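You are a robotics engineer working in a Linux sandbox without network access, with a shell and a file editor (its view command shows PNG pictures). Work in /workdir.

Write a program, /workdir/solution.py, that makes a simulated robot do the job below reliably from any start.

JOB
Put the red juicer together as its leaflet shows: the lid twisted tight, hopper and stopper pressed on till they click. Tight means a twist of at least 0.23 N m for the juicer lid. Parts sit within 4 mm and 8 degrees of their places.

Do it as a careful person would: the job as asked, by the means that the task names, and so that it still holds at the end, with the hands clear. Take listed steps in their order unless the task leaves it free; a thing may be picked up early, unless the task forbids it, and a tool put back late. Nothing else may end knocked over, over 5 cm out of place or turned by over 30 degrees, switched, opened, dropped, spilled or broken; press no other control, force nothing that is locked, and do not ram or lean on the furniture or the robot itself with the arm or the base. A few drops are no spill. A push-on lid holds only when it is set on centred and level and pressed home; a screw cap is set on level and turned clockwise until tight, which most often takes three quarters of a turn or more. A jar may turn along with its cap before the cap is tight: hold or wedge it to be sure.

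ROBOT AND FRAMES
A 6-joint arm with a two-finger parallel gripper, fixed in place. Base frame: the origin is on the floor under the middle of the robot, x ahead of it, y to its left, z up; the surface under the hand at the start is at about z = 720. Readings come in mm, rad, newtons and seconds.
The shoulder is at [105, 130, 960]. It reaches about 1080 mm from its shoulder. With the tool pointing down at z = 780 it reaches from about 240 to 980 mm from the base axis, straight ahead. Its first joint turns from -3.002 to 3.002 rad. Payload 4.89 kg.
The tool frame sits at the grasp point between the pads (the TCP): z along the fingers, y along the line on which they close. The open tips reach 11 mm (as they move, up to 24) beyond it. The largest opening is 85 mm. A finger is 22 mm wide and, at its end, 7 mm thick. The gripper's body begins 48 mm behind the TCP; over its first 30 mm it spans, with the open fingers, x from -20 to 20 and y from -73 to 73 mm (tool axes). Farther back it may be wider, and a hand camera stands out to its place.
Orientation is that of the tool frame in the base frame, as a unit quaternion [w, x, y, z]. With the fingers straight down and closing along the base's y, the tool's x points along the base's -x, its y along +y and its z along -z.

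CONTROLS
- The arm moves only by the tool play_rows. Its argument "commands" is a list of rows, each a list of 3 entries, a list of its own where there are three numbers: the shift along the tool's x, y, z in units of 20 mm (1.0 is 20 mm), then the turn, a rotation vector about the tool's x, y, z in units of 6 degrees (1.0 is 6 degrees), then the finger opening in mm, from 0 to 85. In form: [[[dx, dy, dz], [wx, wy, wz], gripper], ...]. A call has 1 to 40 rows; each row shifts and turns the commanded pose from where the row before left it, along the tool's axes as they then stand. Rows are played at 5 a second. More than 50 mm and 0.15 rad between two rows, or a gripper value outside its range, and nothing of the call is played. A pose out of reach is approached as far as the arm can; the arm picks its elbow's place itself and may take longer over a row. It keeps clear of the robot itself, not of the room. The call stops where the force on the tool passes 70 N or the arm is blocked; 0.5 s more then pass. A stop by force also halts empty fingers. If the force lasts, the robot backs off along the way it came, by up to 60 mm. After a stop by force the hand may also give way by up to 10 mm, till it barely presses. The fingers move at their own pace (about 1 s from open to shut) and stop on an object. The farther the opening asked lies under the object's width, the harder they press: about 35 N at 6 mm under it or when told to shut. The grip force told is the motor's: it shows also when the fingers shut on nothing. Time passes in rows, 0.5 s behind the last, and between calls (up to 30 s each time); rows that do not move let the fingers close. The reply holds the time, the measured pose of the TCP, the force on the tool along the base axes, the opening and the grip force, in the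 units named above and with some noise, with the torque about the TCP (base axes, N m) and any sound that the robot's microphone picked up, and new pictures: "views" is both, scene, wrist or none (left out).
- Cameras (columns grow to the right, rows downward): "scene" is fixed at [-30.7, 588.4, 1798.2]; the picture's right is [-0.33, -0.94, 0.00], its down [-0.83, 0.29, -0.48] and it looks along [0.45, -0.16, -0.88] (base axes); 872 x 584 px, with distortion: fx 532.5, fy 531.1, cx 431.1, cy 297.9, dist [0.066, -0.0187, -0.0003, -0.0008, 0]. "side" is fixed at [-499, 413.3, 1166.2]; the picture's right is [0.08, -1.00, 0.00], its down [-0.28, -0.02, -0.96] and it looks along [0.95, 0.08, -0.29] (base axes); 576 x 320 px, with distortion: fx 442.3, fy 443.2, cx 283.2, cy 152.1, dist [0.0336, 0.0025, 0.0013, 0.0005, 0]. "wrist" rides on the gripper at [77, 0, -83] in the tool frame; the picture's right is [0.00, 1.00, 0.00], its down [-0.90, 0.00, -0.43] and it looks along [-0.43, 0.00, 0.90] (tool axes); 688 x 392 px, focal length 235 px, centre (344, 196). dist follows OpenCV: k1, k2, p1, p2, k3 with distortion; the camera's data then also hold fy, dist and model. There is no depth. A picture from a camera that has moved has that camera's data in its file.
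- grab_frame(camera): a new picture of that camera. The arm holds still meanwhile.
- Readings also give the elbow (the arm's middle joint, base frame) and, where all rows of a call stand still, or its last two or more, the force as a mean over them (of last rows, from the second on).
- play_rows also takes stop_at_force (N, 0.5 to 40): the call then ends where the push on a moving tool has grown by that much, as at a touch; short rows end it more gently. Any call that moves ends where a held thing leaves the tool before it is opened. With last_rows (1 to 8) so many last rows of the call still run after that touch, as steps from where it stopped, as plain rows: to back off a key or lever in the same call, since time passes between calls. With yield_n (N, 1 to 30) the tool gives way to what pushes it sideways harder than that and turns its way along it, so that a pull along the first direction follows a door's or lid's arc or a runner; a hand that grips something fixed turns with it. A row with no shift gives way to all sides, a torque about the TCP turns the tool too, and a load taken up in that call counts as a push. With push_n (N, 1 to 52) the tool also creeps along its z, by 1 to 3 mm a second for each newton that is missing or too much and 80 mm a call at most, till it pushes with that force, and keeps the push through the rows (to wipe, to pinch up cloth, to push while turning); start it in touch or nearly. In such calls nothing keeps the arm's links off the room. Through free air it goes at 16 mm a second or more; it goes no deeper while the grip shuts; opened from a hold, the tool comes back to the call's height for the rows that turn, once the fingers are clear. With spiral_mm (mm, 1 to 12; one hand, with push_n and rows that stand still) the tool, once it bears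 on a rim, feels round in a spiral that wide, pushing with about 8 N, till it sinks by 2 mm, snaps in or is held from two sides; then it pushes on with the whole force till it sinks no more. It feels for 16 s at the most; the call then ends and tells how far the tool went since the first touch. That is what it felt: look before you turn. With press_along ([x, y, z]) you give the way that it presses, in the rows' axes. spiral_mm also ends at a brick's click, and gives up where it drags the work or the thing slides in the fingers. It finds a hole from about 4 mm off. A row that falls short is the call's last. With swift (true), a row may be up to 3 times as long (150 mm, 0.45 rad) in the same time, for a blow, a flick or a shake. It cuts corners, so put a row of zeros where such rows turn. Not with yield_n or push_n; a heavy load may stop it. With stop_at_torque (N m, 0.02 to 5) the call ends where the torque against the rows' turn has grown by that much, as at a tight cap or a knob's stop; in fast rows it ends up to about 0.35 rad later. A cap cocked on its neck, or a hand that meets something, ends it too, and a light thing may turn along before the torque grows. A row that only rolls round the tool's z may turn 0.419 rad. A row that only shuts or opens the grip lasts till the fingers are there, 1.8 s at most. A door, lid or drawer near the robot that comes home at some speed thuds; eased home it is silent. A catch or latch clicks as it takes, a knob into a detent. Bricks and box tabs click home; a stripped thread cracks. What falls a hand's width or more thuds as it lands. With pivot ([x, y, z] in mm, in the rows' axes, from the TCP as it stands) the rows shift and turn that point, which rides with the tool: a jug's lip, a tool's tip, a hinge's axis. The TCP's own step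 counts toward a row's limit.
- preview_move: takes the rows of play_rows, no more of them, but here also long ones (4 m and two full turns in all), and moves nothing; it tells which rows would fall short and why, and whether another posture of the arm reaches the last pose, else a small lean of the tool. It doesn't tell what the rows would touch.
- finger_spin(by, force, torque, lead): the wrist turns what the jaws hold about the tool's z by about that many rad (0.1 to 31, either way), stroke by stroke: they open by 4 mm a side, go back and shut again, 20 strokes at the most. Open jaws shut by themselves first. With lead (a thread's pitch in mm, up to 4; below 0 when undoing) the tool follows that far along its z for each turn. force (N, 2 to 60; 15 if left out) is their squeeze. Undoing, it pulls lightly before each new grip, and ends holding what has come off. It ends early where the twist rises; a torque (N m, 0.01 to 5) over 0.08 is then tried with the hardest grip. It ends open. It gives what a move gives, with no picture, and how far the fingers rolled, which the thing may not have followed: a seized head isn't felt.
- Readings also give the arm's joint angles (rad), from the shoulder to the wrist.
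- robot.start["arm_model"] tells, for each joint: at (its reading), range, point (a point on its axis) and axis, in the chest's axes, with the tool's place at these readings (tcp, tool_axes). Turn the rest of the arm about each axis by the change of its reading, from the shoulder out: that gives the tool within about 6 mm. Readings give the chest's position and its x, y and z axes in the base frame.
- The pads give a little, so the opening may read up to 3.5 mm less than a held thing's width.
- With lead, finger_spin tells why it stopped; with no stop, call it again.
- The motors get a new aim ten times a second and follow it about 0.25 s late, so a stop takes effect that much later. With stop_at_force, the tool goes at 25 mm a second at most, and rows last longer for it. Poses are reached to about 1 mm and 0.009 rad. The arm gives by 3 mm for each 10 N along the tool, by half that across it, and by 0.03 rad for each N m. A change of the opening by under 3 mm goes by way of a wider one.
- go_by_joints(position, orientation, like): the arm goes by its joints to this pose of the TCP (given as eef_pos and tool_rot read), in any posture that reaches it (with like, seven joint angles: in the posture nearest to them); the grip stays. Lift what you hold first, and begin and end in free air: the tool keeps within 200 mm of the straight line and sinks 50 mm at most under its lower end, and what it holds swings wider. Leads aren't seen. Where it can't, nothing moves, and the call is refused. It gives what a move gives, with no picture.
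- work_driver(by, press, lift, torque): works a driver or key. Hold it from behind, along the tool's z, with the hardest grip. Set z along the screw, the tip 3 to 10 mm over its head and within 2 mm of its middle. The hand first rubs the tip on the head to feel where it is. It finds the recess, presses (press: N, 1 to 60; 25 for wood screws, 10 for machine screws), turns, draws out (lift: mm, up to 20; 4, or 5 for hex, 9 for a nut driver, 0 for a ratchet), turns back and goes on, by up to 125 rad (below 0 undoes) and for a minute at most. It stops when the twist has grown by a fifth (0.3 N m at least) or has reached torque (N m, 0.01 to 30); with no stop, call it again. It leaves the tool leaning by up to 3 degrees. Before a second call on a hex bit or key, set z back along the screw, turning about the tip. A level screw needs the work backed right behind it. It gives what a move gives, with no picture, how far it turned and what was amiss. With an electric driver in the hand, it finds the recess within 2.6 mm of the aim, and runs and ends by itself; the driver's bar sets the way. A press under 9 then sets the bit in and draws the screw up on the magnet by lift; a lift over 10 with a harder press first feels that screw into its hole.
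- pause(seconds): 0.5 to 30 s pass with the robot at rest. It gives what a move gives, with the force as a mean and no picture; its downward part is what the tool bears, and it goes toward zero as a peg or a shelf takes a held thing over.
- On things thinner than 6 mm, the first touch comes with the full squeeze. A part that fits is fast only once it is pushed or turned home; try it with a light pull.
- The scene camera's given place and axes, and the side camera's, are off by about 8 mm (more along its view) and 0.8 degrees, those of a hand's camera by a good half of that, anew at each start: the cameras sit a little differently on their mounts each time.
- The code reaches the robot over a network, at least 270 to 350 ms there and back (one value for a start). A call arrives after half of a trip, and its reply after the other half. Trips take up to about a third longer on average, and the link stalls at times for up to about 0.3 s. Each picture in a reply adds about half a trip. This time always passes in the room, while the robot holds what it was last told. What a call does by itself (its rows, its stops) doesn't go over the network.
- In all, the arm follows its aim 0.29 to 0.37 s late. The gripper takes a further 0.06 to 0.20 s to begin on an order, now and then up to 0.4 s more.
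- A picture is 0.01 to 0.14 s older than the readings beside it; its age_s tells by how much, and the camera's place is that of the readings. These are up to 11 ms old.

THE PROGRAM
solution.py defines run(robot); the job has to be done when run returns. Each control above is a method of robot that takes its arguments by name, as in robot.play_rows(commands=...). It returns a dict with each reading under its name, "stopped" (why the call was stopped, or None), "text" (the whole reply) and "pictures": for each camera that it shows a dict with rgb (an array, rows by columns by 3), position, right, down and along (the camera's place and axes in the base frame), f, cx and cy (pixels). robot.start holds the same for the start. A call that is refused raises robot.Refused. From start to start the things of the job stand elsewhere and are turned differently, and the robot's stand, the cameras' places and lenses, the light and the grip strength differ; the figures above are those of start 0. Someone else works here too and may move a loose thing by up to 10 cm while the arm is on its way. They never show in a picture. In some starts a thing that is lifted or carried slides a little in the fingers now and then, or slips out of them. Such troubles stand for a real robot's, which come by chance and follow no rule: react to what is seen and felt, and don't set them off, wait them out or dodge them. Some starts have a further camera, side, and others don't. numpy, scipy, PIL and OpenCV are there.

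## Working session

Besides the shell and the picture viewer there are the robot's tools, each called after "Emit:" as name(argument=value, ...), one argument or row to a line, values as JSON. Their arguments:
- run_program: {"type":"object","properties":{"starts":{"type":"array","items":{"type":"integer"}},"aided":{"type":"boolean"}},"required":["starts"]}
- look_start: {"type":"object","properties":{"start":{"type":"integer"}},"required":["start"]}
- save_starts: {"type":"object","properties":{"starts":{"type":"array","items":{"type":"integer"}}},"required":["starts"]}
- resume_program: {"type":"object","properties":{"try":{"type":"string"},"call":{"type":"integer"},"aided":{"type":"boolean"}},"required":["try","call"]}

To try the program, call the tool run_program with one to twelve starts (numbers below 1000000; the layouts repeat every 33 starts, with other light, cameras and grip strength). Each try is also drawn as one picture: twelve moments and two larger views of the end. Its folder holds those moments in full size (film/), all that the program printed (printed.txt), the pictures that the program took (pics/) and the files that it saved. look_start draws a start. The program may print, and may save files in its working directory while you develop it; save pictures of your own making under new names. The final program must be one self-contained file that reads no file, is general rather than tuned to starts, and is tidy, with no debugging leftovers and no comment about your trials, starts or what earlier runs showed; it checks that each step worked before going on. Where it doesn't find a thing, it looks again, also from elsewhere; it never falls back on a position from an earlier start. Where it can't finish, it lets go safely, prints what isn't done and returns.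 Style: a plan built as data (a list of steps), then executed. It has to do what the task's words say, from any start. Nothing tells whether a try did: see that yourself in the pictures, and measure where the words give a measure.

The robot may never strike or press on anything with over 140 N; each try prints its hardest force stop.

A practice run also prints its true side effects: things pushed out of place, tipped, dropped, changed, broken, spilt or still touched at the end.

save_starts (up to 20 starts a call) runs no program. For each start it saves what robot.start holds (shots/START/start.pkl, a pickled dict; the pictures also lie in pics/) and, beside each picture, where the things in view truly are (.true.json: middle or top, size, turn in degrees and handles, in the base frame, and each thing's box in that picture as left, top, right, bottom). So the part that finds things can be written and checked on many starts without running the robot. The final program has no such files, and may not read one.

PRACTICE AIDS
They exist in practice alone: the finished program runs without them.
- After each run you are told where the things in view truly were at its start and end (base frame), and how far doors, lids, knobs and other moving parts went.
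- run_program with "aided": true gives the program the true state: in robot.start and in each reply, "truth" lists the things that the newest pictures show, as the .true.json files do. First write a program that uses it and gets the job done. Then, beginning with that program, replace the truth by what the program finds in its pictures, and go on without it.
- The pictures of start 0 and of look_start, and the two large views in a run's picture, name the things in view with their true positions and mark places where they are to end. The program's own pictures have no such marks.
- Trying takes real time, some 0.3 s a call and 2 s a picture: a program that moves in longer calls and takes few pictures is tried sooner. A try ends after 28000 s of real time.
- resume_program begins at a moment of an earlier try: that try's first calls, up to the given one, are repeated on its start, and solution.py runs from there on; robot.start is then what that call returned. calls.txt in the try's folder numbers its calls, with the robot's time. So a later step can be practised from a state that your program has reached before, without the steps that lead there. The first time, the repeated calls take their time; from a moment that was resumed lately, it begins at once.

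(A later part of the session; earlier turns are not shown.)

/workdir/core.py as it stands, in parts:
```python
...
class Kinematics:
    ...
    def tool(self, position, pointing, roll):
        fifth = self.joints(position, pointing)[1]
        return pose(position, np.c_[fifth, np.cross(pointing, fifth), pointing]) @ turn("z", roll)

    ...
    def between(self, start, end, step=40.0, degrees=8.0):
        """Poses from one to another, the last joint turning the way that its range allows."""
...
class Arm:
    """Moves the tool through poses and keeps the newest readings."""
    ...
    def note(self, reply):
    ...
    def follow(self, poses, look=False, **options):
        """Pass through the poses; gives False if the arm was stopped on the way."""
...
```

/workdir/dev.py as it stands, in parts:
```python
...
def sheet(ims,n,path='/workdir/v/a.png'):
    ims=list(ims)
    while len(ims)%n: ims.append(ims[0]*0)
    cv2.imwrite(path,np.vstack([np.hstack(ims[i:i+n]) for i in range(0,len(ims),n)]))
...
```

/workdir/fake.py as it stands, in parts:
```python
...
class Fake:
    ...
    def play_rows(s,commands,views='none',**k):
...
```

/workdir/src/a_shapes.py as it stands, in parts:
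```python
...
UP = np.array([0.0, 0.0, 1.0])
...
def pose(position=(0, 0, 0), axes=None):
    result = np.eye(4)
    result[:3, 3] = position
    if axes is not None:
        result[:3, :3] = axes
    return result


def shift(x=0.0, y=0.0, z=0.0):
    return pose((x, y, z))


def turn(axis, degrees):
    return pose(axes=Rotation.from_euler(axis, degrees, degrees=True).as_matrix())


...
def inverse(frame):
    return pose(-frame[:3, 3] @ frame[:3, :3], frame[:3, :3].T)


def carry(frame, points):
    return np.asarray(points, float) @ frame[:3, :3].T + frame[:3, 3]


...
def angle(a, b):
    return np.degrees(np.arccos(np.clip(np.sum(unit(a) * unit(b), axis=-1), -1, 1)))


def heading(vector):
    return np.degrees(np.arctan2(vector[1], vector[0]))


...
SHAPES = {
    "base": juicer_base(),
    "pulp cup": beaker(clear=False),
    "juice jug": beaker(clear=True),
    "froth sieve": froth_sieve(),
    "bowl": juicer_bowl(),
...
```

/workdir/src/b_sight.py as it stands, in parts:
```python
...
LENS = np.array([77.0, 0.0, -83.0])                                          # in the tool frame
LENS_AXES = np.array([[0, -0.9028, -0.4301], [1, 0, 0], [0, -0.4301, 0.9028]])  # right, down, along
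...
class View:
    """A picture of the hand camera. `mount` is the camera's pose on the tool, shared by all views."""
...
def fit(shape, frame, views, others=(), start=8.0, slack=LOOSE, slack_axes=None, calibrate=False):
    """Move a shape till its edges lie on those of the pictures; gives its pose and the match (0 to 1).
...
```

```bash
cd /workdir && cat src/b_sight.py src/d_arm.py
```

```text
# ---------------------------------------------------------------- pictures

LENS = np.array([77.0, 0.0, -83.0])                                          # in the tool frame
LENS_AXES = np.array([[0, -0.9028, -0.4301], [1, 0, 0], [0, -0.4301, 0.9028]])  # right, down, along


def edge_tensor(rgb):
    """Products xx, xy, yy of the colour gradients, in units of a faint but clear edge."""
    image = np.sqrt(rgb.astype(np.float32) + 6) * 16
    gx, gy = cv2.Scharr(image, -1, 1, 0, scale=1 / 32), cv2.Scharr(image, -1, 0, 1, scale=1 / 32)
    mean = np.full((1, 3), 1 / 3, np.float32)
    tensor = cv2.merge([cv2.transform(product, mean) for product in (gx * gx, gx * gy, gy * gy)])
    grain = np.sqrt(np.percentile((tensor[..., 0] + tensor[..., 2])[::3, ::3], 35))
    return tensor / np.float32(1.5 + 1.5 * grain) ** 2


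def sample(image, pixels):
    pixels = pixels.astype(np.float32)
    return cv2.remap(image, pixels[..., 0], pixels[..., 1], cv2.INTER_LINEAR, borderMode=cv2.BORDER_REPLICATE)


class View:
    """A picture of the hand camera. `mount` is the camera's pose on the tool, shared by all views."""

    def __init__(self, picture, position, opening, mount):
        axes = np.array([picture["right"], picture["down"], picture["along"]], float).T
        self.tool = pose(position, Rotation.from_matrix(axes @ LENS_AXES.T).as_matrix())
        self.rgb, self.opening, self.mount = picture["rgb"], opening, mount
        self.focal = picture["f"]
        self.centre = np.array([picture["cx"], picture["cy"]]) - 0.5
        self.size = np.array(self.rgb.shape[1::-1])
        self.tensor = edge_tensor(self.rgb)

    @property
    def camera(self):
        return self.tool @ self.mount

    def pixels(self, local):
        return local[..., :2] / np.maximum(local[..., 2:], 1) * self.focal + self.centre

    def project(self, points):
        return self.pixels(carry(inverse(self.camera), points))

    def shows(self, points):
        """Which points lie in the picture and not behind the hand."""
        pixels = self.project(points)
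        inside = np.all((pixels > 3) & (pixels < self.size - 4), axis=-1)
        eye = self.mount[:3, 3]
        way = carry(inverse(self.tool), points) - eye + 1e-9
        boxes = hand_boxes(self.opening) + [[-1.2], [1.2]]
        a, b = (boxes[:, 0, None] - eye) / way, (boxes[:, 1, None] - eye) / way
        enter, leave = np.minimum(a, b).max(axis=-1), np.maximum(a, b).min(axis=-1)
        return inside & ~np.any((enter < leave) & (enter > 0) & (enter < 1), axis=0)

    def free(self):
        """A mask of the pixels that do not show the hand."""
        mask = np.ones(self.rgb.shape[:2], np.uint8)
        for low, high in hand_boxes(self.opening)[:9] + [[-2], [2]]:
            corners = np.stack(np.meshgrid(*zip(low, high)), -1).reshape(-1, 3)
            pixels = self.pixels(carry(inverse(self.mount), corners))
            cv2.fillConvexPoly(mask, cv2.convexHull(np.clip(pixels, -5000, 5000).astype(np.int32)), 0)
        return mask

    def visible(self, shape, frame, samples, others):
        """Those of a shape's samples that the picture can show."""
        eye = self.camera[:3, 3]
        samples = samples[self.shows(carry(frame, samples[:, :3]))]
        for other, place in [(shape, frame), *others]:
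            back = inverse(place)
            samples = samples[~other.hides(carry(back @ frame, samples[:, :3]), carry(back, eye), other is shape)]
        return samples

    def edges(self, shape, frame, others):
        return self.visible(shape, frame, shape.outline(carry(inverse(frame), self.camera[:3, 3])), others)

    def match(self, edges, frame, spread):
        """Look across each edge sample for the picture's edges, within about `spread` pixels.

        Gives the samples in the camera's frame, the change of their pixel offset per mm that they
        move, the offsets to the edges found and how clear those are (0 to 1).
        """
        into = inverse(self.camera) @ frame
        local = carry(into, edges[:, :3])
        pixels = self.pixels(local)
        along = unit(self.pixels(local + 0.2 * edges[:, 3:] @ into[:3, :3].T) - pixels)
        nx, ny = -along[:, 1:], along[:, :1]
        stride = max(0.7, spread / 5)
        count = int(2.5 * spread / stride) + 2
        steps = np.arange(-count, count + 1) * stride
        xx, xy, yy = np.moveaxis(sample(self.tensor, pixels[:, None] + steps[:, None] * np.c_[nx, ny][:, None]), -1, 0)
        across = np.maximum(xx * nx * nx + 2 * xy * nx * ny + yy * ny * ny, 0)
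        size = np.sqrt(across)
        before, peak, after = size[:, :-2], size[:, 1:-1], size[:, 2:]
        offsets = steps[1:-1] + stride * np.clip((after - before) / (2 * (2 * peak - before - after) + 1e-6), -1, 1)
        aligned = (across / (xx + yy + 1e-3))[:, 1:-1] ** 4
        weights = ((peak > before) & (peak >= after)) * aligned * peak ** 2 / (peak ** 2 + 1.5)
        weights = weights * np.exp(-0.5 * (offsets / spread) ** 2)
        pull = weights ** 2 * np.sqrt(np.minimum(peak, 8))
        offset = np.sum(pull * offsets, axis=1) / (pull.sum(axis=1) + 1e-9)
        depth = np.maximum(local[:, 2:], 1)
        slope = np.c_[nx, ny, -(nx * local[:, :1] + ny * local[:, 1:2]) / depth] * self.focal / depth
        return local, slope, offset, weights.max(axis=1)


# ---------------------------------------------------------------- fitting a shape to pictures

LOOSE = (30, 30, 30, 30, 30, 30)


def fit(shape, frame, views, others=(), start=8.0, slack=LOOSE, slack_axes=None, calibrate=False):
    """Move a shape till its edges lie on those of the pictures; gives its pose and the match (0 to 1).

    `start` is how many pixels it may be off. `slack` tells how far it is likely to shift along (mm)
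    and turn about (degrees) the base's axes, or `slack_axes`. With `calibrate`, the camera's mount
    is corrected as well.
    """
    frame = frame.copy()
    axes = np.eye(3) if slack_axes is None else slack_axes
    prior = 1 / np.square(np.r_[slack[:3], np.radians(slack[3:]), [8] * 3, [0.012] * 3])
    free = 12 if calibrate else 6
    moved = np.zeros(12)
    spreads = np.r_[np.geomspace(max(start, 1.0), 0.9, 3 + int(3 * np.log2(max(start, 1.0)))), 0.8, 0.8]
    for index, spread in enumerate(spreads):
        if index % 4 == 0:
            edges = [view.edges(shape, frame, others) for view in views]
        pivot = carry(frame, shape.middle)
        matrix, vector = np.diag(prior), -prior * moved
        for view, seen in zip(views, edges):
            if len(seen) < 5:
                continue
            local, slope, offset, weight = view.match(seen, frame, spread)
            world = slope @ view.camera[:3, :3].T
            lever = carry(frame, seen[:, :3]) - pivot
            rows = np.hstack([world @ axes, np.cross(lever, world) @ axes, -slope, -np.cross(local, slope)])
            weight = weight / (4 + spread ** 2)
            matrix += rows.T @ (rows * weight[:, None])
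            vector += rows.T @ (offset * weight)
        step = np.zeros(12)
        step[:free] = np.linalg.solve(matrix[:free, :free], vector[:free])
        moved += step
        frame = shift(*(pivot + axes @ step[:3])) @ pose(axes=spin(axes @ step[3:6])) @ shift(*-pivot) @ frame
        if calibrate:
            views[0].mount[:] = views[0].mount @ pose(step[6:9], spin(step[9:]))
    return frame, agreement(shape, frame, views, others)


def agreement(shape, frame, views, others=()):
    """The share of a shape's edges that the pictures show where they should be."""
    found, expected = 0.0, 15.0
    for view in views:
        seen = view.edges(shape, frame, others)
        if len(seen) >= 5:
            found += view.match(seen, frame, 0.9)[3].sum()
            expected += len(seen)
    return found / expected


# ---------------------------------------------------------------- the arm

class Kinematics:
    """The six-joint arm in the posture of its start, elbow up."""

    def __init__(self, start):
        model = start["arm_model"]
        points = np.array(model["point"]) + start["chest position"]
        side = np.array(model["axis"][1])
        self.foot = points[0]
        self.offset = (points[5] - self.foot) @ side
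        flat = points - np.outer(points @ side, side)
        self.upper, self.fore = length(flat[3] - flat[1]), length(flat[4] - flat[3])
        to_tool = np.array(model["tcp"]) - model["point"][5]
        self.wrist, self.hand = abs(to_tool @ model["axis"][5]), abs(to_tool @ model["axis"][6])
        self.roll_limit = np.degrees(model["range"][6][1])

    def joints(self, positions, pointing):
        """The arm's sideways axis, the axis of its fifth joint, and the places of the wrist's joints."""
        centre = positions - self.hand * pointing
        x, y = (centre - self.foot)[..., 0], (centre - self.foot)[..., 1]
        first = np.arctan2(y, x) - np.arcsin(np.clip(self.offset / np.hypot(x, y), -1, 1))
        side = np.stack([-np.sin(first), np.cos(first), 0 * first], -1)
        fifth = unit(np.cross(side, pointing))
        return side, fifth, centre, centre + self.wrist * fifth

    def roll(self, tools):
        """The last joint's angle in degrees; at 0 the camera is on the robot's side."""
        fifth = self.joints(tools[..., :3, 3], tools[..., :3, 2])[1]
        return np.degrees(np.arctan2(-np.sum(fifth * tools[..., :3, 1], -1), np.sum(fifth * tools[..., :3, 0], -1)))

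    def tool(self, position, pointing, roll):
        fifth = self.joints(position, pointing)[1]
        return pose(position, np.c_[fifth, np.cross(pointing, fifth), pointing]) @ turn("z", roll)

    def margin(self, tools):
        """How far poses are from the arm's limits, roughly in mm; negative beyond them."""
        pointing = tools[..., :3, 2]
        side, fifth, _, joint = self.joints(tools[..., :3, 3], pointing)
        ahead = np.cross(side, UP)
        out, up = np.sum((joint - self.foot) * ahead, -1), joint[..., 2] - self.foot[2]
        span = np.hypot(out, up)
        bend = np.arccos(np.clip((span ** 2 + self.fore ** 2 - self.upper ** 2) / (2 * span * self.fore), -1, 1))
        forearm = np.degrees(np.arctan2(up, out) - bend)
        wrist = np.degrees(np.arctan2(-fifth[..., 2], -np.sum(fifth * ahead, -1)))
        return np.min([self.upper + self.fore - 9 - span, out - 215,
                       3 * (self.roll_limit - 6 - np.abs(self.roll(tools))),
                       3 * (angle(pointing, side) - 28), 3 * (angle(pointing, -side) - 28),
                       3 * (wrist - forearm + 50), 3 * (150 - wrist + forearm)], axis=0)

    def wrist_balls(self, tools):
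        """Centres of balls, about 62 mm in radius, that hold the wrist's housings."""
        side, fifth, centre, joint = self.joints(tools[..., :3, 3], tools[..., :3, 2])
        return np.stack([centre, centre + 40 * tools[..., :3, 2], joint, joint - 65 * side, joint - 130 * side], -2)

    def between(self, start, end, step=40.0, degrees=8.0):
        """Poses from one to another, the last joint turning the way that its range allows."""
        rolls = self.roll(start), self.roll(end)
        turned = angle(start[:3, 2], end[:3, 2]) + abs(rolls[1] - rolls[0])
        count = int(max(length(end[:3, 3] - start[:3, 3]) / step, turned / degrees)) + 1
        tilt = cv2.Rodrigues(swing(start[:3, 2], end[:3, 2]))[0].ravel()
        return [self.tool(start[:3, 3] + t * (end[:3, 3] - start[:3, 3]), spin(t * tilt) @ start[:3, 2],
                          rolls[0] + t * (rolls[1] - rolls[0])) for t in np.arange(1, count + 1) / count]


class Arm:
    """Moves the tool through poses and keeps the newest readings."""

    def __init__(self, robot):
        self.robot, self.kinematics = robot, Kinematics(robot.start)
        self.mount = pose(LENS, LENS_AXES)
        self.opening = 85.0
        self.note(robot.start)
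        self.aim = self.tool.copy()

    def note(self, reply):
        self.reply = reply
        w, x, y, z = reply["tool_rot"]
        self.tool = pose(reply["eef_pos"], Rotation.from_quat([x, y, z, w]).as_matrix())
        self.width, self.stopped = reply["gripper_width"], reply["stopped"]
        self.force = np.array(reply.get("mean force", reply["wrist_force"]))
        picture = reply["pictures"].get("wrist")
        self.view = picture and View(picture, reply["eef_pos"], self.width, self.mount)
        if picture:
            self.tool = self.view.tool

    def rows(self, poses):
        rows, last = [], self.aim
        for target in poses:
            step = inverse(last) @ target
            rotation = Rotation.from_matrix(step[:3, :3]).as_rotvec(degrees=True)
            count = int(max(length(step[:3, 3]) / 48, length(rotation) / 8.4)) + 1
            for index in range(count):
                way = step[:3, 3] @ spin(np.radians(rotation) * index / count)
                rows.append([(way / count / 20).tolist(), (rotation / count / 6).tolist(), float(self.opening)])
            last = target
        return rows

    def follow(self, poses, look=False, **options):
        """Pass through the poses; gives False if the arm was stopped on the way."""
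        rows = self.rows([*poses, poses[-1]] if look else poses)
        for first in range(0, len(rows), 40):
            views = "wrist" if look and first + 40 >= len(rows) else "none"
            self.note(self.robot.play_rows(commands=rows[first:first + 40], views=views, **options))
            if self.stopped:
                self.aim = self.tool.copy()
                return False
        self.aim = poses[-1].copy()
        if length(self.tool[:3, 3] - self.aim[:3, 3]) > 4 or options.get("push_n"):
            self.aim = self.tool.copy()
        return True

    def look(self):
        self.follow([self.aim], look=True)
        return self.view
```

```bash
cd /workdir && cat src/e_room.py build.py collect.py dev.py t1.py fake.py tr.py
```

```text
# ---------------------------------------------------------------- what stands where

class Room:
    """The table, the things on it, and the leaflet and wall behind the juicer."""

    def __init__(self):
        self.board = 720.0 + BOARD
        self.places = {}

    def others(self, name, within=330.0):
        """Shapes and poses of the known things that stand near this one."""
        here = self.places[name][:3, 3]
        return [(SHAPES[other], place) for other, place in self.places.items()
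                if other != name and length(place[:2, 3] - here[:2]) < within]

    def clearance(self, points, skip=(), floor=None, enough=40.0):
        """The distance of each point from the nearest obstacle, up to `enough`."""
        gaps = np.minimum(points[..., 2] - (self.board if floor is None else floor), enough)
        if "base" in self.places:
            along, behind, up = np.moveaxis(carry(inverse(self.places["base"]), points), -1, 0)
            leaflet = np.max([0.89 * (170 + 0.5 * up - behind), along + 90, up - 275], axis=0)
            gaps = np.minimum(gaps, np.minimum(leaflet, 330 - behind))
        for name, place in self.places.items():
            shape = SHAPES[name]
            if name not in skip:
                near = length(points - carry(place, shape.middle)) < shape.reach + enough
                if near.any():
                    gaps[near] = np.minimum(gaps[near], shape.distance(carry(inverse(place), points[near])))
        return gaps


def spread_out(tools, points):
    """Points of the tool frame as they lie at each of several tool poses."""
    return points @ np.swapaxes(tools[:, :3, :3], 1, 2) + tools[:, None, :3, 3]


class Pilot:
    """Takes the hand, and what it carries, about the room without touching anything."""

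    def __init__(self, arm, room):
        self.arm, self.room, self.kinematics = arm, room, arm.kinematics
        self.load = np.zeros((0, 3))

    def room_for(self, tools, body, **options):
        """The least gap between the room and the hand or wrist at each tool pose."""
        hand = self.room.clearance(spread_out(tools, body), **options).min(axis=1)
        wrist = self.room.clearance(self.kinematics.wrist_balls(tools), enough=110).min(axis=1) - 62
        return np.minimum(hand, wrist)

    def raised(self, tool, height):
        """The pose lifted to a height, and drawn in as far as the arm needs for that."""
        position, roll = tool[:3, 3].copy(), self.kinematics.roll(tool)
        position[2] = max(position[2], height)
        for _ in range(30):
            lifted = self.kinematics.tool(position, tool[:3, 2], roll)
            if self.kinematics.margin(lifted) > 0 or length(position[:2]) < 600:
                break
            position[:2] -= 10 * unit(position[:2])
        return lifted

    def route(self, start, end):
        """The lowest clear way between two poses."""
        body = np.vstack([hand_skin(self.arm.opening)[::2], self.load[::2]])
        ends = self.room_for(np.array([start, end]), body)
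        best, best_gap = None, -np.inf
        lowest = min(start[2, 3], end[2, 3])
        for height in [0, *np.arange(lowest + 30, self.room.board + 520, 35)]:
            corners = [start, self.raised(start, height), self.raised(end, height), end] if height else [start, end]
            poses = [p for a, b in zip(corners, corners[1:]) if not np.allclose(a, b, atol=0.01)
                     for p in self.kinematics.between(a, b)] or [end]
            tools = np.array(poses)
            tools = np.concatenate([tools, (tools + np.array([start, *poses[:-1]])) / 2])
            reach = self.kinematics.margin(tools).min() - min(self.kinematics.margin(start), 0)
            wanted = np.min([28 + 0 * tools[:, 0, 0]] + [gap - 2 + 0.3 * length(tools[:, :3, 3] - tool[:3, 3])
                                                         for gap, tool in zip(ends, (start, end))], axis=0)
            gap = min((self.room_for(tools, body) - wanted).min(), reach + 5)
            if gap > best_gap:
                best, best_gap = poses, gap
            if gap >= 0:
                break
        if best_gap < -12:
            raise Trouble("there is no clear way for the hand")
        return best

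    def travel(self, target, look=False):
        if not self.arm.follow(self.route(self.arm.aim, target), look=look):
            raise Trouble(f"the arm was stopped on its way ({self.arm.stopped})")
        return self.arm.view

    def viewpoint(self, point, distance, wanted=None, unlike=()):
        """A pose to see a point from: along `wanted` if it can be, and from elsewhere than before."""
        outward = unit(np.append(point[:2] - self.kinematics.foot[:2], 0))
        rolls = np.arange(-150, 151, 15)
        tools = []
        for lean in np.radians([-20, -10, 0, 12, 24, 36, 48]):
            level = self.kinematics.tool(point, np.sin(lean) * outward - np.cos(lean) * UP, 0)
            for roll in rolls:
                tool = level @ turn("z", roll)
                camera = tool @ self.arm.mount
                tools.append(shift(*(point - distance * camera[:3, 2] - camera[:3, 3])) @ tool)
        tools = np.array(tools)
        tools = tools[self.kinematics.margin(tools) > 6]
        if not len(tools):
            raise Trouble("a place is out of the camera's reach")
        sights = tools[:, :3, :3] @ self.arm.mount[:3, 2]
        costs = 0.06 * np.abs(self.kinematics.roll(tools) - self.kinematics.roll(self.arm.aim))
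        costs += 0.15 * angle(tools[:, :3, 2], -UP)
        costs += 0.8 * np.maximum(angle(sights, -UP) - 28, 0) if wanted is None else angle(sights, wanted)
        for view in unlike:
            costs += 1.5 * np.maximum(38 - angle(sights, point - view.camera[:3, 3]), 0)
        body = np.vstack([hand_skin(self.arm.opening)[::2], self.load[::2]])
        for index in np.argsort(costs):
            if self.room_for(tools[index][None], body)[0] > 22:
                return tools[index]
        if distance > 400:
            raise Trouble("a place can't be looked at")
        return self.viewpoint(point, distance + 40, wanted, unlike)

    def look_at(self, point, distance, wanted=None, unlike=()):
        return self.travel(self.viewpoint(np.array(point, float), distance, wanted, unlike), look=True)
import sys,glob
parts=sorted(glob.glob('/workdir/src/*.py'))
s=''.join(open(p).read() for p in parts)
open('/workdir/core.py','w').write(s)
for extra in sys.argv[1:]: s+='\n\n'+open(extra).read()
open('/workdir/solution.py','w').write(s)
import pickle
NAMES={'juicer bowl':'bowl','strainer cone':'strainer','juicer auger':'auger','food pusher':'pusher','juicer lid':'lid','feed hopper':'hopper','drip stopper':'stopper','juicer base':'base'}
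def run(robot):
    arm=Arm(robot);room=Room();pilot=Pilot(arm,room);out=[];truth={}
    def rec(tag):
        r=arm.reply;out.append((tag,r['pictures']['wrist'],r['eef_pos'],arm.width))
        for t in r.get('truth',[]): truth.setdefault(NAMES.get(t['name'],t['name']),t)
    rec('start')
    for az in (20,):
        a=np.radians(az);pilot.travel(arm.kinematics.tool(np.array([560*np.cos(a),560*np.sin(a),1130]),-UP,0),look=True);rec('start')
    ring=truth.get('packing ring')
    b=truth.get('base')
    if b is None:
        bw=truth['bowl'];yaw=-90 if abs(bw['yaw']+90)<1 else -45
        B=shift(*bw['centre'][:2],728)@turn('z',yaw)@shift(308,-65,0)
    else: B=shift(*b['centre'][:2],728)@turn('z',b['yaw'])
    room.places['base']=B
    for n,t in truth.items():
        if n in SHAPES and n!='base': room.places[n]=shift(*t['centre'][:2],t['centre'][2]-(SHAPES[n].height/2 if t['tilt']<45 else 20))@turn('z',t['yaw'])
    try:
        for u in (-420,-210,0,210,420):
            pilot.look_at(carry(B,[u,-30,0]),370,B[:3,:3]@[0,.2,-1]);rec('survey')
        for w,d in (([-.5,.15,-1],250),([0,.05,-1],330),([0,.9,-1],220),([.5,.15,-1],250),([.3,-.4,-1],220)):
            pilot.look_at(carry(B,[0,0,90]),d,B[:3,:3]@w);rec('base')
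        for n in sorted((n for n in room.places if n!='base'),key=lambda n:heading(room.places[n][:3,3])):
            p=np.array(truth[n]['centre'])+np.r_[np.random.randn(2)*3,0]
            v=pilot.look_at(p,130+1.0*SHAPES[n].reach);rec(n)
            pilot.look_at(p,130+1.0*SHAPES[n].reach,unlike=[v]);rec(n)
    except Trouble as e: print('TROUBLE',e)
    pickle.dump((out,truth),open('data.pkl','wb'))
from core import *
import pickle
def overlay(view,shape,frame,others=(),size=400,half=None,label=''):
    e=view.edges(shape,frame,others)
    c=view.project(carry(frame,shape.middle)[None])[0]
    d=length(view.camera[:3,3]-carry(frame,shape.middle))
    half=half or max(22,1.25*shape.reach/d*235); k=size/2/half
    M=np.array([[k,0,size/2-k*c[0]],[0,k,size/2-k*c[1]]])
    im=cv2.warpAffine(view.rgb[...,::-1],M,(size,size),flags=cv2.INTER_CUBIC); im=(255*(im/255)**.75).astype(np.uint8)
    if len(e)>4:
        w=view.match(e,frame,.9)[3]
        for p,x in zip(view.project(carry(frame,e[:,:3])),w):
            q=M@[*p,1]; cv2.circle(im,(int(q[0]*8),int(q[1]*8)),9,(0,255,0) if x>.35 else (255,0,255),-1,cv2.LINE_AA,3)
    cv2.putText(im,label,(2,14),0,.5,(0,0,0),3);cv2.putText(im,label,(2,14),0,.5,(0,255,255),1)
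    return im
def sheet(ims,n,path='/workdir/v/a.png'):
    ims=list(ims)
    while len(ims)%n: ims.append(ims[0]*0)
    cv2.imwrite(path,np.vstack([np.hstack(ims[i:i+n]) for i in range(0,len(ims),n)]))
def desc(T): return f"{T[0,3]:.1f},{T[1,3]:.1f},{T[2,3]:.1f} y{heading(T[:3,0]):.1f} t{angle(T[:3,2],UP):.1f}"
import time;t=time.time()
from dev import *
print('import',time.time()-t)
o=pickle.load(open('runs/004_start0/close0.pkl','rb'))
mount=pose(LENS,LENS_AXES)
D={}
for n,c,p,q in o: D.setdefault(n,[]).append(View(c,c['position']-np.array([-.8,.1,1.5])-np.array([c['right'],c['down'],c['along']]).T@LENS_AXES.T@LENS,85,mount))
B=shift(565,408,728)@turn('z',-43)
t=time.time();B,s=fit(SHAPES['base'],B,D['base']+D['trayp']+D['trayj'],start=14,slack=(30,30,5,.01,.01,10),calibrate=True);print(desc(B),s,time.time()-t)
d=inverse(pose(LENS,LENS_AXES))@mount;print(d[:3,3],-cv2.Rodrigues(d[:3,:3])[0].ravel()*200)
T={'jug':('juice jug',598,168,120),'cup':('pulp cup',664,32,-67),'sieve':('froth sieve',409,267,20),'bowl':('bowl',400,665,-45),'seal':('hub seal',762,366,0),'wiper':('wiper frame',165,616,0),'strainer':('strainer',877,317,0),'auger':('auger',470,181,0),'pusher':('pusher',368,358,0),'lid':('lid',293,500,0),'hopper':('hopper',999,165,0),'stopper':('stopper',780,69,0)}
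ims=[overlay(D['base'][1],SHAPES['base'],B),overlay(D['base'][2],SHAPES['base'],B)]
for k,(n,x,y,a) in T.items():
    t=time.time();F,s=fit(SHAPES[n],shift(x+3,y-2,724)@turn('z',a+3),D[k]);print(n,desc(F),round(s,2),round(time.time()-t,2))
    ims.append(overlay(D[k][2],SHAPES[n],F,label=n))
v=D['cup'][0];ims.append(cv2.resize((v.rgb*(.5+.5*v.free()[...,None])).astype(np.uint8)[:,:392,::-1],(400,400)))
sheet(ims,4)
"""kinematic stand-in, to catch slips of the pen before a real try"""
import numpy as np,pickle,json,sys
from scipy.spatial.transform import Rotation as Rot
import tr
class Fake:
    def __init__(s,k):
        s.start=pickle.load(open(f'/workdir/shots/{k}/start.pkl','rb'));s.start['truth']=list(tr.truth(k).values());s.n=0
        q=s.start['tool_rot'];s.R=Rot.from_quat([*q[1:],q[0]]).as_matrix();s.p=np.array(s.start['eef_pos'])
    def play_rows(s,commands,views='none',**k):
        assert 1<=len(commands)<=40
        for d,w,g in commands:
            assert np.linalg.norm(d)*20<=50 and np.radians(np.linalg.norm(w)*6)<=.15
            s.p=s.p+s.R@np.array(d)*20;s.R=s.R@Rot.from_rotvec(np.radians(w)*6).as_matrix();s.n+=1
        q=Rot.from_matrix(s.R).as_quat();r=dict(s.start,eef_pos=s.p.tolist(),tool_rot=[q[3],*q[:3]],pictures={})
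        if views=='wrist':
            A=s.R@np.array([[0, -0.9028, -0.4301], [1, 0, 0], [0, -0.4301, 0.9028]])
            r['pictures']={'wrist':dict(s.start['pictures']['wrist'],right=A[:,0],down=A[:,1],along=A[:,2])}
        return r
if __name__=='__main__':
    import solution,time
    for k in map(int,sys.argv[1:]):
        f=Fake(k);t=time.time();solution.run(f);print(k,f.n,round(time.time()-t,1))
import json,glob,pickle,numpy as np
def truth(s):
    T={}
    for f in sorted(glob.glob(f'/workdir/shots/{s}/pics/*.true.json')):
        for t in json.load(open(f))['things']: T.setdefault(t['name'],t)
    return T
if __name__=='__main__':
    A=[truth(s) for s in range(40)]
    names=sorted({n for a in A for n in a})
    for n in names:
        print(n)
        print(' | '.join(f"{s}:{a[n]['centre'][0]:.0f},{a[n]['centre'][1]:.0f},{a[n]['centre'][2]:.0f} y{a[n]['yaw']:.0f} t{a[n]['tilt']}" if n in a else f'{s}:-' for s,a in enumerate(A) if s<35))
        print({tuple(a[n]['size']) for a in A if n in a}, {k for a in A if n in a for k in a[n]})
    for s in range(0,40):
        d=pickle.load(open(f'shots/{s}/start.pkl','rb'))
        print(s,d['eef_pos'],d['chest position'],d['pictures']['scene']['position'],d['pictures']['scene']['f'],d['pictures']['wrist']['f'],'side' in d['pictures'])
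```

```bash
cd /workdir && cat > d7.py <<'EOF'
from dev import *
STARTS=[1,2,4,5,6,7,11,20,23,25,28,32]
def load(s):
    out,truth=pickle.load(open(f'/workdir/runs/007_start{s}/data.pkl','rb'))
    mount=pose(LENS,LENS_AXES);D={}
    for tag,pic,p,w in out: D.setdefault(tag,[]).append(View(pic,p,w,mount))
    return D,truth,mount
EOF
cat > t2.py <<'EOF'
from d7 import *
for s in STARTS:
    out,truth=pickle.load(open(f'/workdir/runs/007_start{s}/data.pkl','rb'))
    print(s,len(out),truth.get('base'),sorted(set(SHAPES)-set(truth)))
D,truth,m=load(2)
sheet([v.rgb[...,::-1] for v in D['start']+D['survey']+D['base'][:2]],3)
EOF
python3 t2.py
```

```text
1 36 {'name': 'juicer base', 'centre': [536.0, 578.0, 815.0], 'size': [336.0, 132.0, 175.0], 'yaw': -45.0, 'tilt': 0, 'foot_top_z': [728.0, 903.0]} []
2 36 {'name': 'juicer base', 'centre': [501.0, 543.0, 815.0], 'size': [336.0, 132.0, 175.0], 'yaw': -45.0, 'tilt': 0, 'foot_top_z': [728.0, 903.0]} []
4 36 {'name': 'juicer base', 'centre': [688.0, -70.0, 815.0], 'size': [336.0, 132.0, 175.0], 'yaw': -90.0, 'tilt': 0, 'foot_top_z': [728.0, 903.0]} []
5 36 {'name': 'juicer base', 'centre': [501.0, 614.0, 815.0], 'size': [336.0, 132.0, 175.0], 'yaw': -45.0, 'tilt': 0, 'foot_top_z': [728.0, 903.0]} []
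6 36 {'name': 'juicer base', 'centre': [642.0, 472.0, 815.0], 'size': [336.0, 132.0, 175.0], 'yaw': -45.0, 'tilt': 0, 'foot_top_z': [728.0, 903.0]} []
7 36 {'name': 'juicer base', 'centre': [501.0, 543.0, 815.0], 'size': [336.0, 132.0, 175.0], 'yaw': -45.0, 'tilt': 0, 'foot_top_z': [728.0, 903.0]} []
11 36 {'name': 'juicer base', 'centre': [607.0, 437.0, 815.0], 'size': [336.0, 132.0, 175.0], 'yaw': -45.0, 'tilt': 0, 'foot_top_z': [728.0, 903.0]} []
20 36 {'name': 'juicer base', 'centre': [677.0, 508.0, 815.0], 'size': [336.0, 132.0, 175.0], 'yaw': -45.0, 'tilt': 0, 'foot_top_z': [728.0, 903.0]} []
23 36 {'name': 'juicer base', 'centre': [536.0, 578.0, 815.0], 'size': [336.0, 132.0, 175.0], 'yaw': -45.0, 'tilt': 0, 'foot_top_z': [728.0, 903.0]} []
25 36 {'name': 'juicer base', 'centre': [465.0, 578.0, 815.0], 'size': [336.0, 132.0, 175.0], 'yaw': -45.0, 'tilt': 0, 'foot_top_z': [728.0, 903.0]} []
28 36 {'name': 'juicer base', 'centre': [607.0, 508.0, 815.0], 'size': [336.0, 132.0, 175.0], 'yaw': -45.0, 'tilt': 0, 'foot_top_z': [728.0, 903.0]} []
32 36 {'name': 'juicer base', 'centre': [677.0, 508.0, 815.0], 'size': [336.0, 132.0, 175.0], 'yaw': -45.0, 'tilt': 0, 'foot_top_z': [728.0, 903.0]} []
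```

View /workdir/v/a.png

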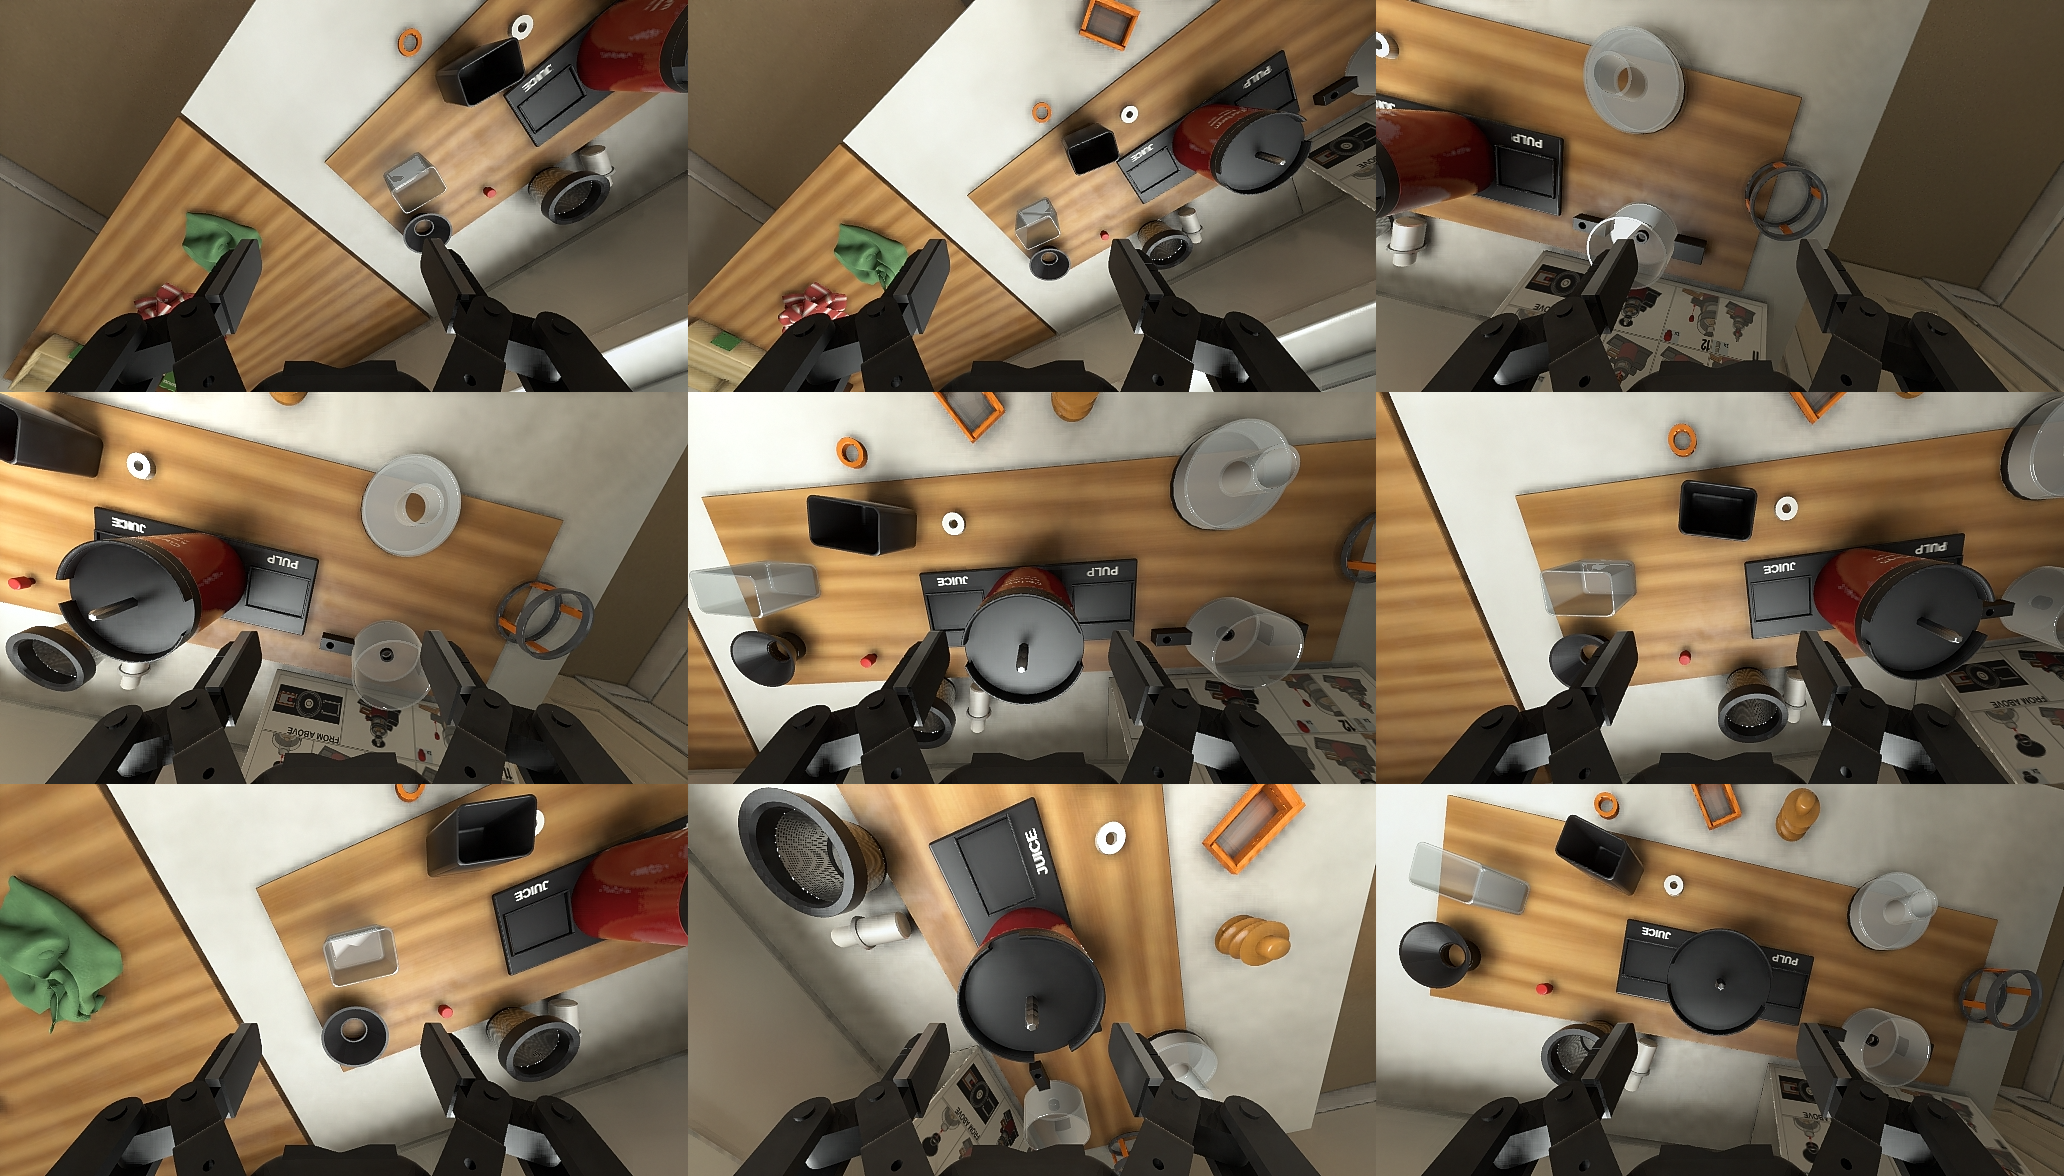

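```bash
cd /workdir && cat > t2.py <<'EOF'
from d7 import *
import time
res={}
def init(n,t):
    S=SHAPES[n];c=np.array(t['centre'])
    if t['tilt']>45: return None
    return shift(c[0],c[1],c[2]-S.height/2)@turn('z',t['yaw'])
for s in STARTS:
    D,truth,m=load(s)
    b=truth['base'];B=shift(*b['centre'][:2],728)@turn('z',b['yaw'])
    vs=D['base']+D['survey'][1:4]
    B,sc=fit(SHAPES['base'],B,vs,start=8,slack=(30,30,5,.01,.01,10),calibrate=True)
    d=inverse(pose(LENS,LENS_AXES))@m
    print(s,'base',np.round(B[:3,3]-[*b['centre'][:2],728],1),round(heading(B[:3,0]),1),round(sc,2),'mount',np.round(d[:3,3],1),np.round(np.degrees(cv2.Rodrigues(d[:3,:3])[0].ravel()),2))
    P={'base':B};line_=''
    for n in SHAPES:
        if n=='base':continue
        F=init(n,truth[n])
        if F is None: continue
        F,sc=fit(SHAPES[n],F,D[n],[(SHAPES['base'],B)],start=6);P[n]=F
        sk=carry(F,SHAPES[n].skin);e=carry(F,SHAPES[n].middle)-truth[n]['centre']
        line_+=f" {n[:5]}:{e[0]:.1f},{e[1]:.1f},{e[2]:.1f},t{angle(F[:3,2],UP)-truth[n]['tilt']:.0f},{sc:.2f}"
    print('   ',line_)
    res[s]=(m.copy(),P)
pickle.dump(res,open('fit7.pkl','wb'))
EOF
time python3 t2.py
```

```text
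1 base [-0.1  0.5  0.1] -44.9 0.6 mount [  4.6   2.6 -11. ] [-0.38 -0.11 -0.51]
     pulp :0.8,-0.1,0.1,t0,0.66 juice:-0.1,0.3,1.0,t-1,0.61 froth:-0.1,0.1,-0.1,t1,0.70 bowl:1.2,-0.7,0.3,t0,0.63 hub s:0.4,0.5,-1.0,t4,0.52 wiper:-0.2,0.5,-0.7,t0,0.61 strai:0.4,0.6,0.6,t0,0.63 auger:0.2,0.6,0.4,t0,0.51 lid:-0.4,0.3,-0.8,t0,0.58 hoppe:0.6,0.5,0.3,t1,0.65 pushe:0.6,0.4,0.1,t0,0.43 stopp:0.4,0.6,-0.5,t3,0.54
2 base [-0.2  0.   1. ] -45.0 0.67 mount [ 0.8  0.3 -6.2] [-0.01  0.32  0.04]
     pulp :0.2,-0.1,1.4,t0,0.64 juice:-0.0,-0.3,0.8,t0,0.69 froth:-0.1,0.4,1.3,t1,0.74 bowl:-1.1,1.3,0.5,t1,0.59 hub s:0.3,-0.5,0.7,t3,0.66 wiper:0.2,-0.2,0.6,t-0,0.59 strai:0.4,-0.1,1.4,t-0,0.74 auger:0.1,-0.2,1.6,t0,0.66 lid:-0.2,-0.1,0.4,t1,0.53 hoppe:0.3,-0.5,1.0,t0,0.77 stopp:-0.1,-0.6,1.4,t2,0.67
4 base [-0.3  0.3 -0.2] -89.9 0.59 mount [ 1.4  4.1 -9.2] [-0.07 -0.18 -0.16]
     pulp :0.1,0.1,-0.9,t0,0.67 juice:-0.4,-0.6,-1.0,t0,0.75 froth:0.3,0.1,-1.0,t2,0.65 bowl:-0.3,2.3,-0.4,t0,0.59 hub s:0.7,-0.4,-2.1,t4,0.58 wiper:-0.1,0.3,-1.0,t0,0.61 strai:-0.5,0.4,-0.4,t-1,0.61 auger:-0.2,-0.5,-0.1,t0,0.61 lid:0.1,0.0,-0.9,t0,0.59 hoppe:0.5,0.3,-0.4,t-0,0.67 pushe:0.3,0.5,-0.5,t0,0.61 stopp:-0.4,0.2,-0.9,t3,0.60
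5 base [-0.5 -0.3  0.5] -45.0 0.64 mount [  1.3   0.  -11.2] [-0.02  0.09 -0.01]
     pulp :-0.3,0.2,0.3,t1,0.65 juice:0.2,0.4,-0.1,t0,0.68 froth:0.3,-0.2,0.7,t1,0.73 bowl:-1.7,1.1,0.3,t1,0.62 hub s:0.2,-0.0,-0.1,t-1,0.57 wiper:-0.3,-0.0,-0.6,t-0,0.58 strai:-0.4,0.5,0.8,t0,0.75 auger:0.3,0.1,0.4,t-2,0.58 lid:0.6,0.4,-0.0,t0,0.57 hoppe:0.1,0.3,0.4,t1,0.74 stopp:-0.6,-0.2,0.1,t1,0.56
6 base [-0.1 -0.1  0.5] -45.1 0.63 mount [-0.4  4.4 -1.4] [-0.11 -0.13 -0.23]
     pulp :-0.6,0.2,0.3,t1,0.63 juice:0.5,0.4,-0.1,t0,0.75 froth:-0.3,0.0,0.2,t0,0.74 bowl:-1.1,1.3,0.3,t0,0.63 hub s:0.2,-0.2,-0.3,t2,0.63 wiper:-0.3,0.2,-0.2,t0,0.61 strai:-0.6,-1.8,-0.3,t-6,0.34 auger:-0.0,-0.2,0.3,t-1,0.55 lid:0.6,-0.2,-0.1,t0,0.63 hoppe:-0.1,0.1,-0.2,t1,0.76 pushe:-0.3,-0.5,0.5,t0,0.61 stopp:0.2,0.4,0.4,t3,0.66
7 base [-0.8 -0.1 -0.6] -44.9 0.59 mount [-1.8  5.3  2.5] [ 0.31  0.07 -0.31]
     pulp :-0.5,0.2,-1.8,t0,0.60 juice:-0.3,-0.0,-0.8,t-0,0.57 froth:0.3,0.1,-1.2,t1,0.73 bowl:-1.7,1.3,-0.5,t0,0.59 hub s:-0.1,0.5,-1.4,t3,0.54 wiper:0.1,0.5,-1.1,t0,0.61 strai:0.1,0.5,-0.2,t1,0.66 auger:0.5,0.2,-0.7,t0,0.62 lid:-0.5,-0.5,-1.6,t-0,0.60 hoppe:0.1,0.3,-1.3,t0,0.67 pushe:0.2,0.4,0.1,t0,0.64 stopp:0.5,0.4,-1.1,t1,0.57
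11 base [-0.6 -0.4  0.9] -44.9 0.62 mount [-2.2  2.4  5.2] [0.36 0.02 0.35]
     pulp :-0.1,-0.5,0.4,t0,0.65 juice:-0.6,0.4,1.3,t0,0.62 froth:0.3,0.1,0.6,t1,0.72 bowl:-1.6,1.1,0.8,t0,0.62 hub s:0.4,-0.0,0.5,t-3,0.57 wiper:0.3,0.0,0.4,t0,0.61 strai:-0.2,-0.3,1.1,t0,0.60 auger:0.2,0.1,1.4,t-1,0.56 lid:0.3,0.1,0.4,t0,0.60 hoppe:-0.3,-0.2,0.7,t0,0.72 stopp:-0.7,-0.4,0.9,t3,0.64
20 base [-0.1 -0.5 -0.2] -45.0 0.57 mount [ 2.1  0.4 -2.5] [-0.17  0.62 -0.02]
     pulp :0.5,0.0,-0.7,t-0,0.56 juice:-0.5,-0.1,-0.7,t1,0.73 froth:0.4,0.2,-1.0,t2,0.64 bowl:-2.1,1.9,-0.2,t1,0.60 hub s:-0.3,0.8,-1.3,t5,0.59 wiper:-0.3,-0.4,-1.1,t0,0.57 strai:-0.2,-0.5,-0.2,t0,0.66 auger:-0.3,0.2,0.5,t0,0.53 lid:-0.3,0.4,-0.5,t0,0.60 hoppe:-0.7,0.4,-0.7,t0,0.63 stopp:0.4,-2.1,-1.1,t11,0.55
23 base [-0.1  0.4 -0.1] -45.0 0.68 mount [ 2.7  3.6 -0.1] [ 0.1  -0.06 -0.12]
     pulp :-0.2,0.1,0.0,t0,0.66 juice:-0.4,-0.5,-0.4,t-1,0.59 froth:0.3,0.3,0.0,t0,0.72 bowl:-1.2,1.6,-0.6,t0,0.62 hub s:0.3,-0.1,-1.1,t2,0.64 wiper:-0.1,-0.7,-0.8,t0,0.67 strai:0.3,0.3,0.3,t0,0.75 auger:-0.1,-0.8,0.1,t0,0.59 lid:0.5,-0.5,-0.9,t0,0.53 hoppe:-0.3,-0.2,-0.1,t1,0.79 stopp:0.1,-0.1,0.5,t3,0.66
25 base [0.5 0.3 0.9] -45.1 0.63 mount [ -0.1  -0.7 -10.8] [-0.28  0.46 -0.  ]
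     pulp :0.5,-0.1,1.6,t0,0.58 juice:0.4,0.1,1.1,t-0,0.61 froth:0.5,-0.5,1.2,t0,0.67 bowl:-0.9,1.6,0.7,t1,0.60 hub s:-0.1,-0.1,1.1,t1,0.59 wiper:0.6,-0.3,0.7,t-0,0.55 strai:-0.3,-0.2,1.3,t0,0.72 auger:0.1,0.3,1.9,t0,0.48 lid:0.3,0.1,0.5,t-0,0.53 hoppe:-0.7,-0.6,-0.0,t1,0.70 stopp:0.2,0.1,1.5,t3,0.61
28 base [-0.  -0.7  1.2] -45.0 0.6 mount [ 1.6 -4.5 -0.2] [-0.07 -0.28  0.24]
     pulp :-0.4,0.2,2.2,t0,0.54 juice:0.2,-0.0,1.2,t0,0.70 froth:-0.3,-0.7,1.3,t1,0.73 bowl:-1.4,1.5,0.9,t0,0.63 hub s:-0.0,0.3,1.7,t-1,0.55 wiper:0.0,-0.4,0.8,t0,0.63 strai:-0.8,-0.4,0.8,t0,0.58 auger:-0.1,0.2,1.9,t0,0.66 lid:0.2,-0.2,1.1,t0,0.61 hoppe:-0.4,-0.4,1.0,t0,0.72 pushe:0.1,-0.4,1.3,t0,0.62 stopp:0.2,-0.0,1.0,t2,0.61
32 base [ 0.3 -0.6 -0.3] -44.9 0.63 mount [-4.7  2.9 -7.3] [-0.11 -0.16 -0.2 ]
     pulp :-0.3,0.3,0.3,t0,0.59 juice:0.3,-0.0,-0.7,t0,0.70 froth:0.3,0.5,-0.4,t0,0.70 bowl:-1.8,1.8,-0.2,t1,0.66 hub s:-0.2,-0.2,-1.2,t3,0.63 wiper:0.5,0.1,-0.9,t-0,0.58 strai:0.3,0.3,0.0,t0,0.64 auger:0.4,-0.4,0.3,t0,0.60 lid:0.0,0.1,-0.8,t0,0.66 hoppe:0.4,0.1,-0.0,t-0,0.69 stopp:0.1,-0.8,-0.2,t3,0.62
real	0m29.725s
user	0m28.542s
sys	0m1.307s
```

```bash
cd /workdir && cat > ex_err.py <<'EOF'
def run(robot):
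    arm=Arm(robot);L=[]
    def go(T,tag,n=1,**o):
        rows=arm.rows([T]*n);r=robot.play_rows(commands=rows,views='none',**o);arm.note(r);arm.aim=T.copy()
        e=arm.tool[:3,3]-T[:3,3];w=Rotation.from_matrix(arm.tool[:3,:3]@T[:3,:3].T).as_rotvec(degrees=True)
        L.append(f"{tag} {r['t']:.1f} {np.round(e,1).tolist()} {np.round(w,1).tolist()}")
    T=arm.kinematics.tool(np.array([560,100,1060.]),-UP,20)
    arm.follow(arm.kinematics.between(arm.aim,T));go(T,'hold',2);go(T,'hold',2)
    for i in range(8): T=shift(.3,0,0)@T;go(T,'x.3',2)
    for i in range(5): T=shift(-.3,0,0)@T;go(T,'x-.3',2)
    for i in range(6): T=shift(0,0,-3)@T;go(T,'z-3',2)
    for i in range(4): T=shift(0,0,-15)@T;go(T,'z-15s',2,stop_at_force=6)
    for i in range(4): T=shift(0,(-1)**i*6,0)@T;go(T,'y6',2)
    for i in range(5): T=T@turn('x',.2);go(T,'rx.2',2)
    for i in range(3): T=shift(0,0,20)@T;go(T,'z+20',2)
    print('\n'.join(L));print(arm.reply['text'])
EOF
python3 build.py ex_err.py
```

```text
(no output)
```

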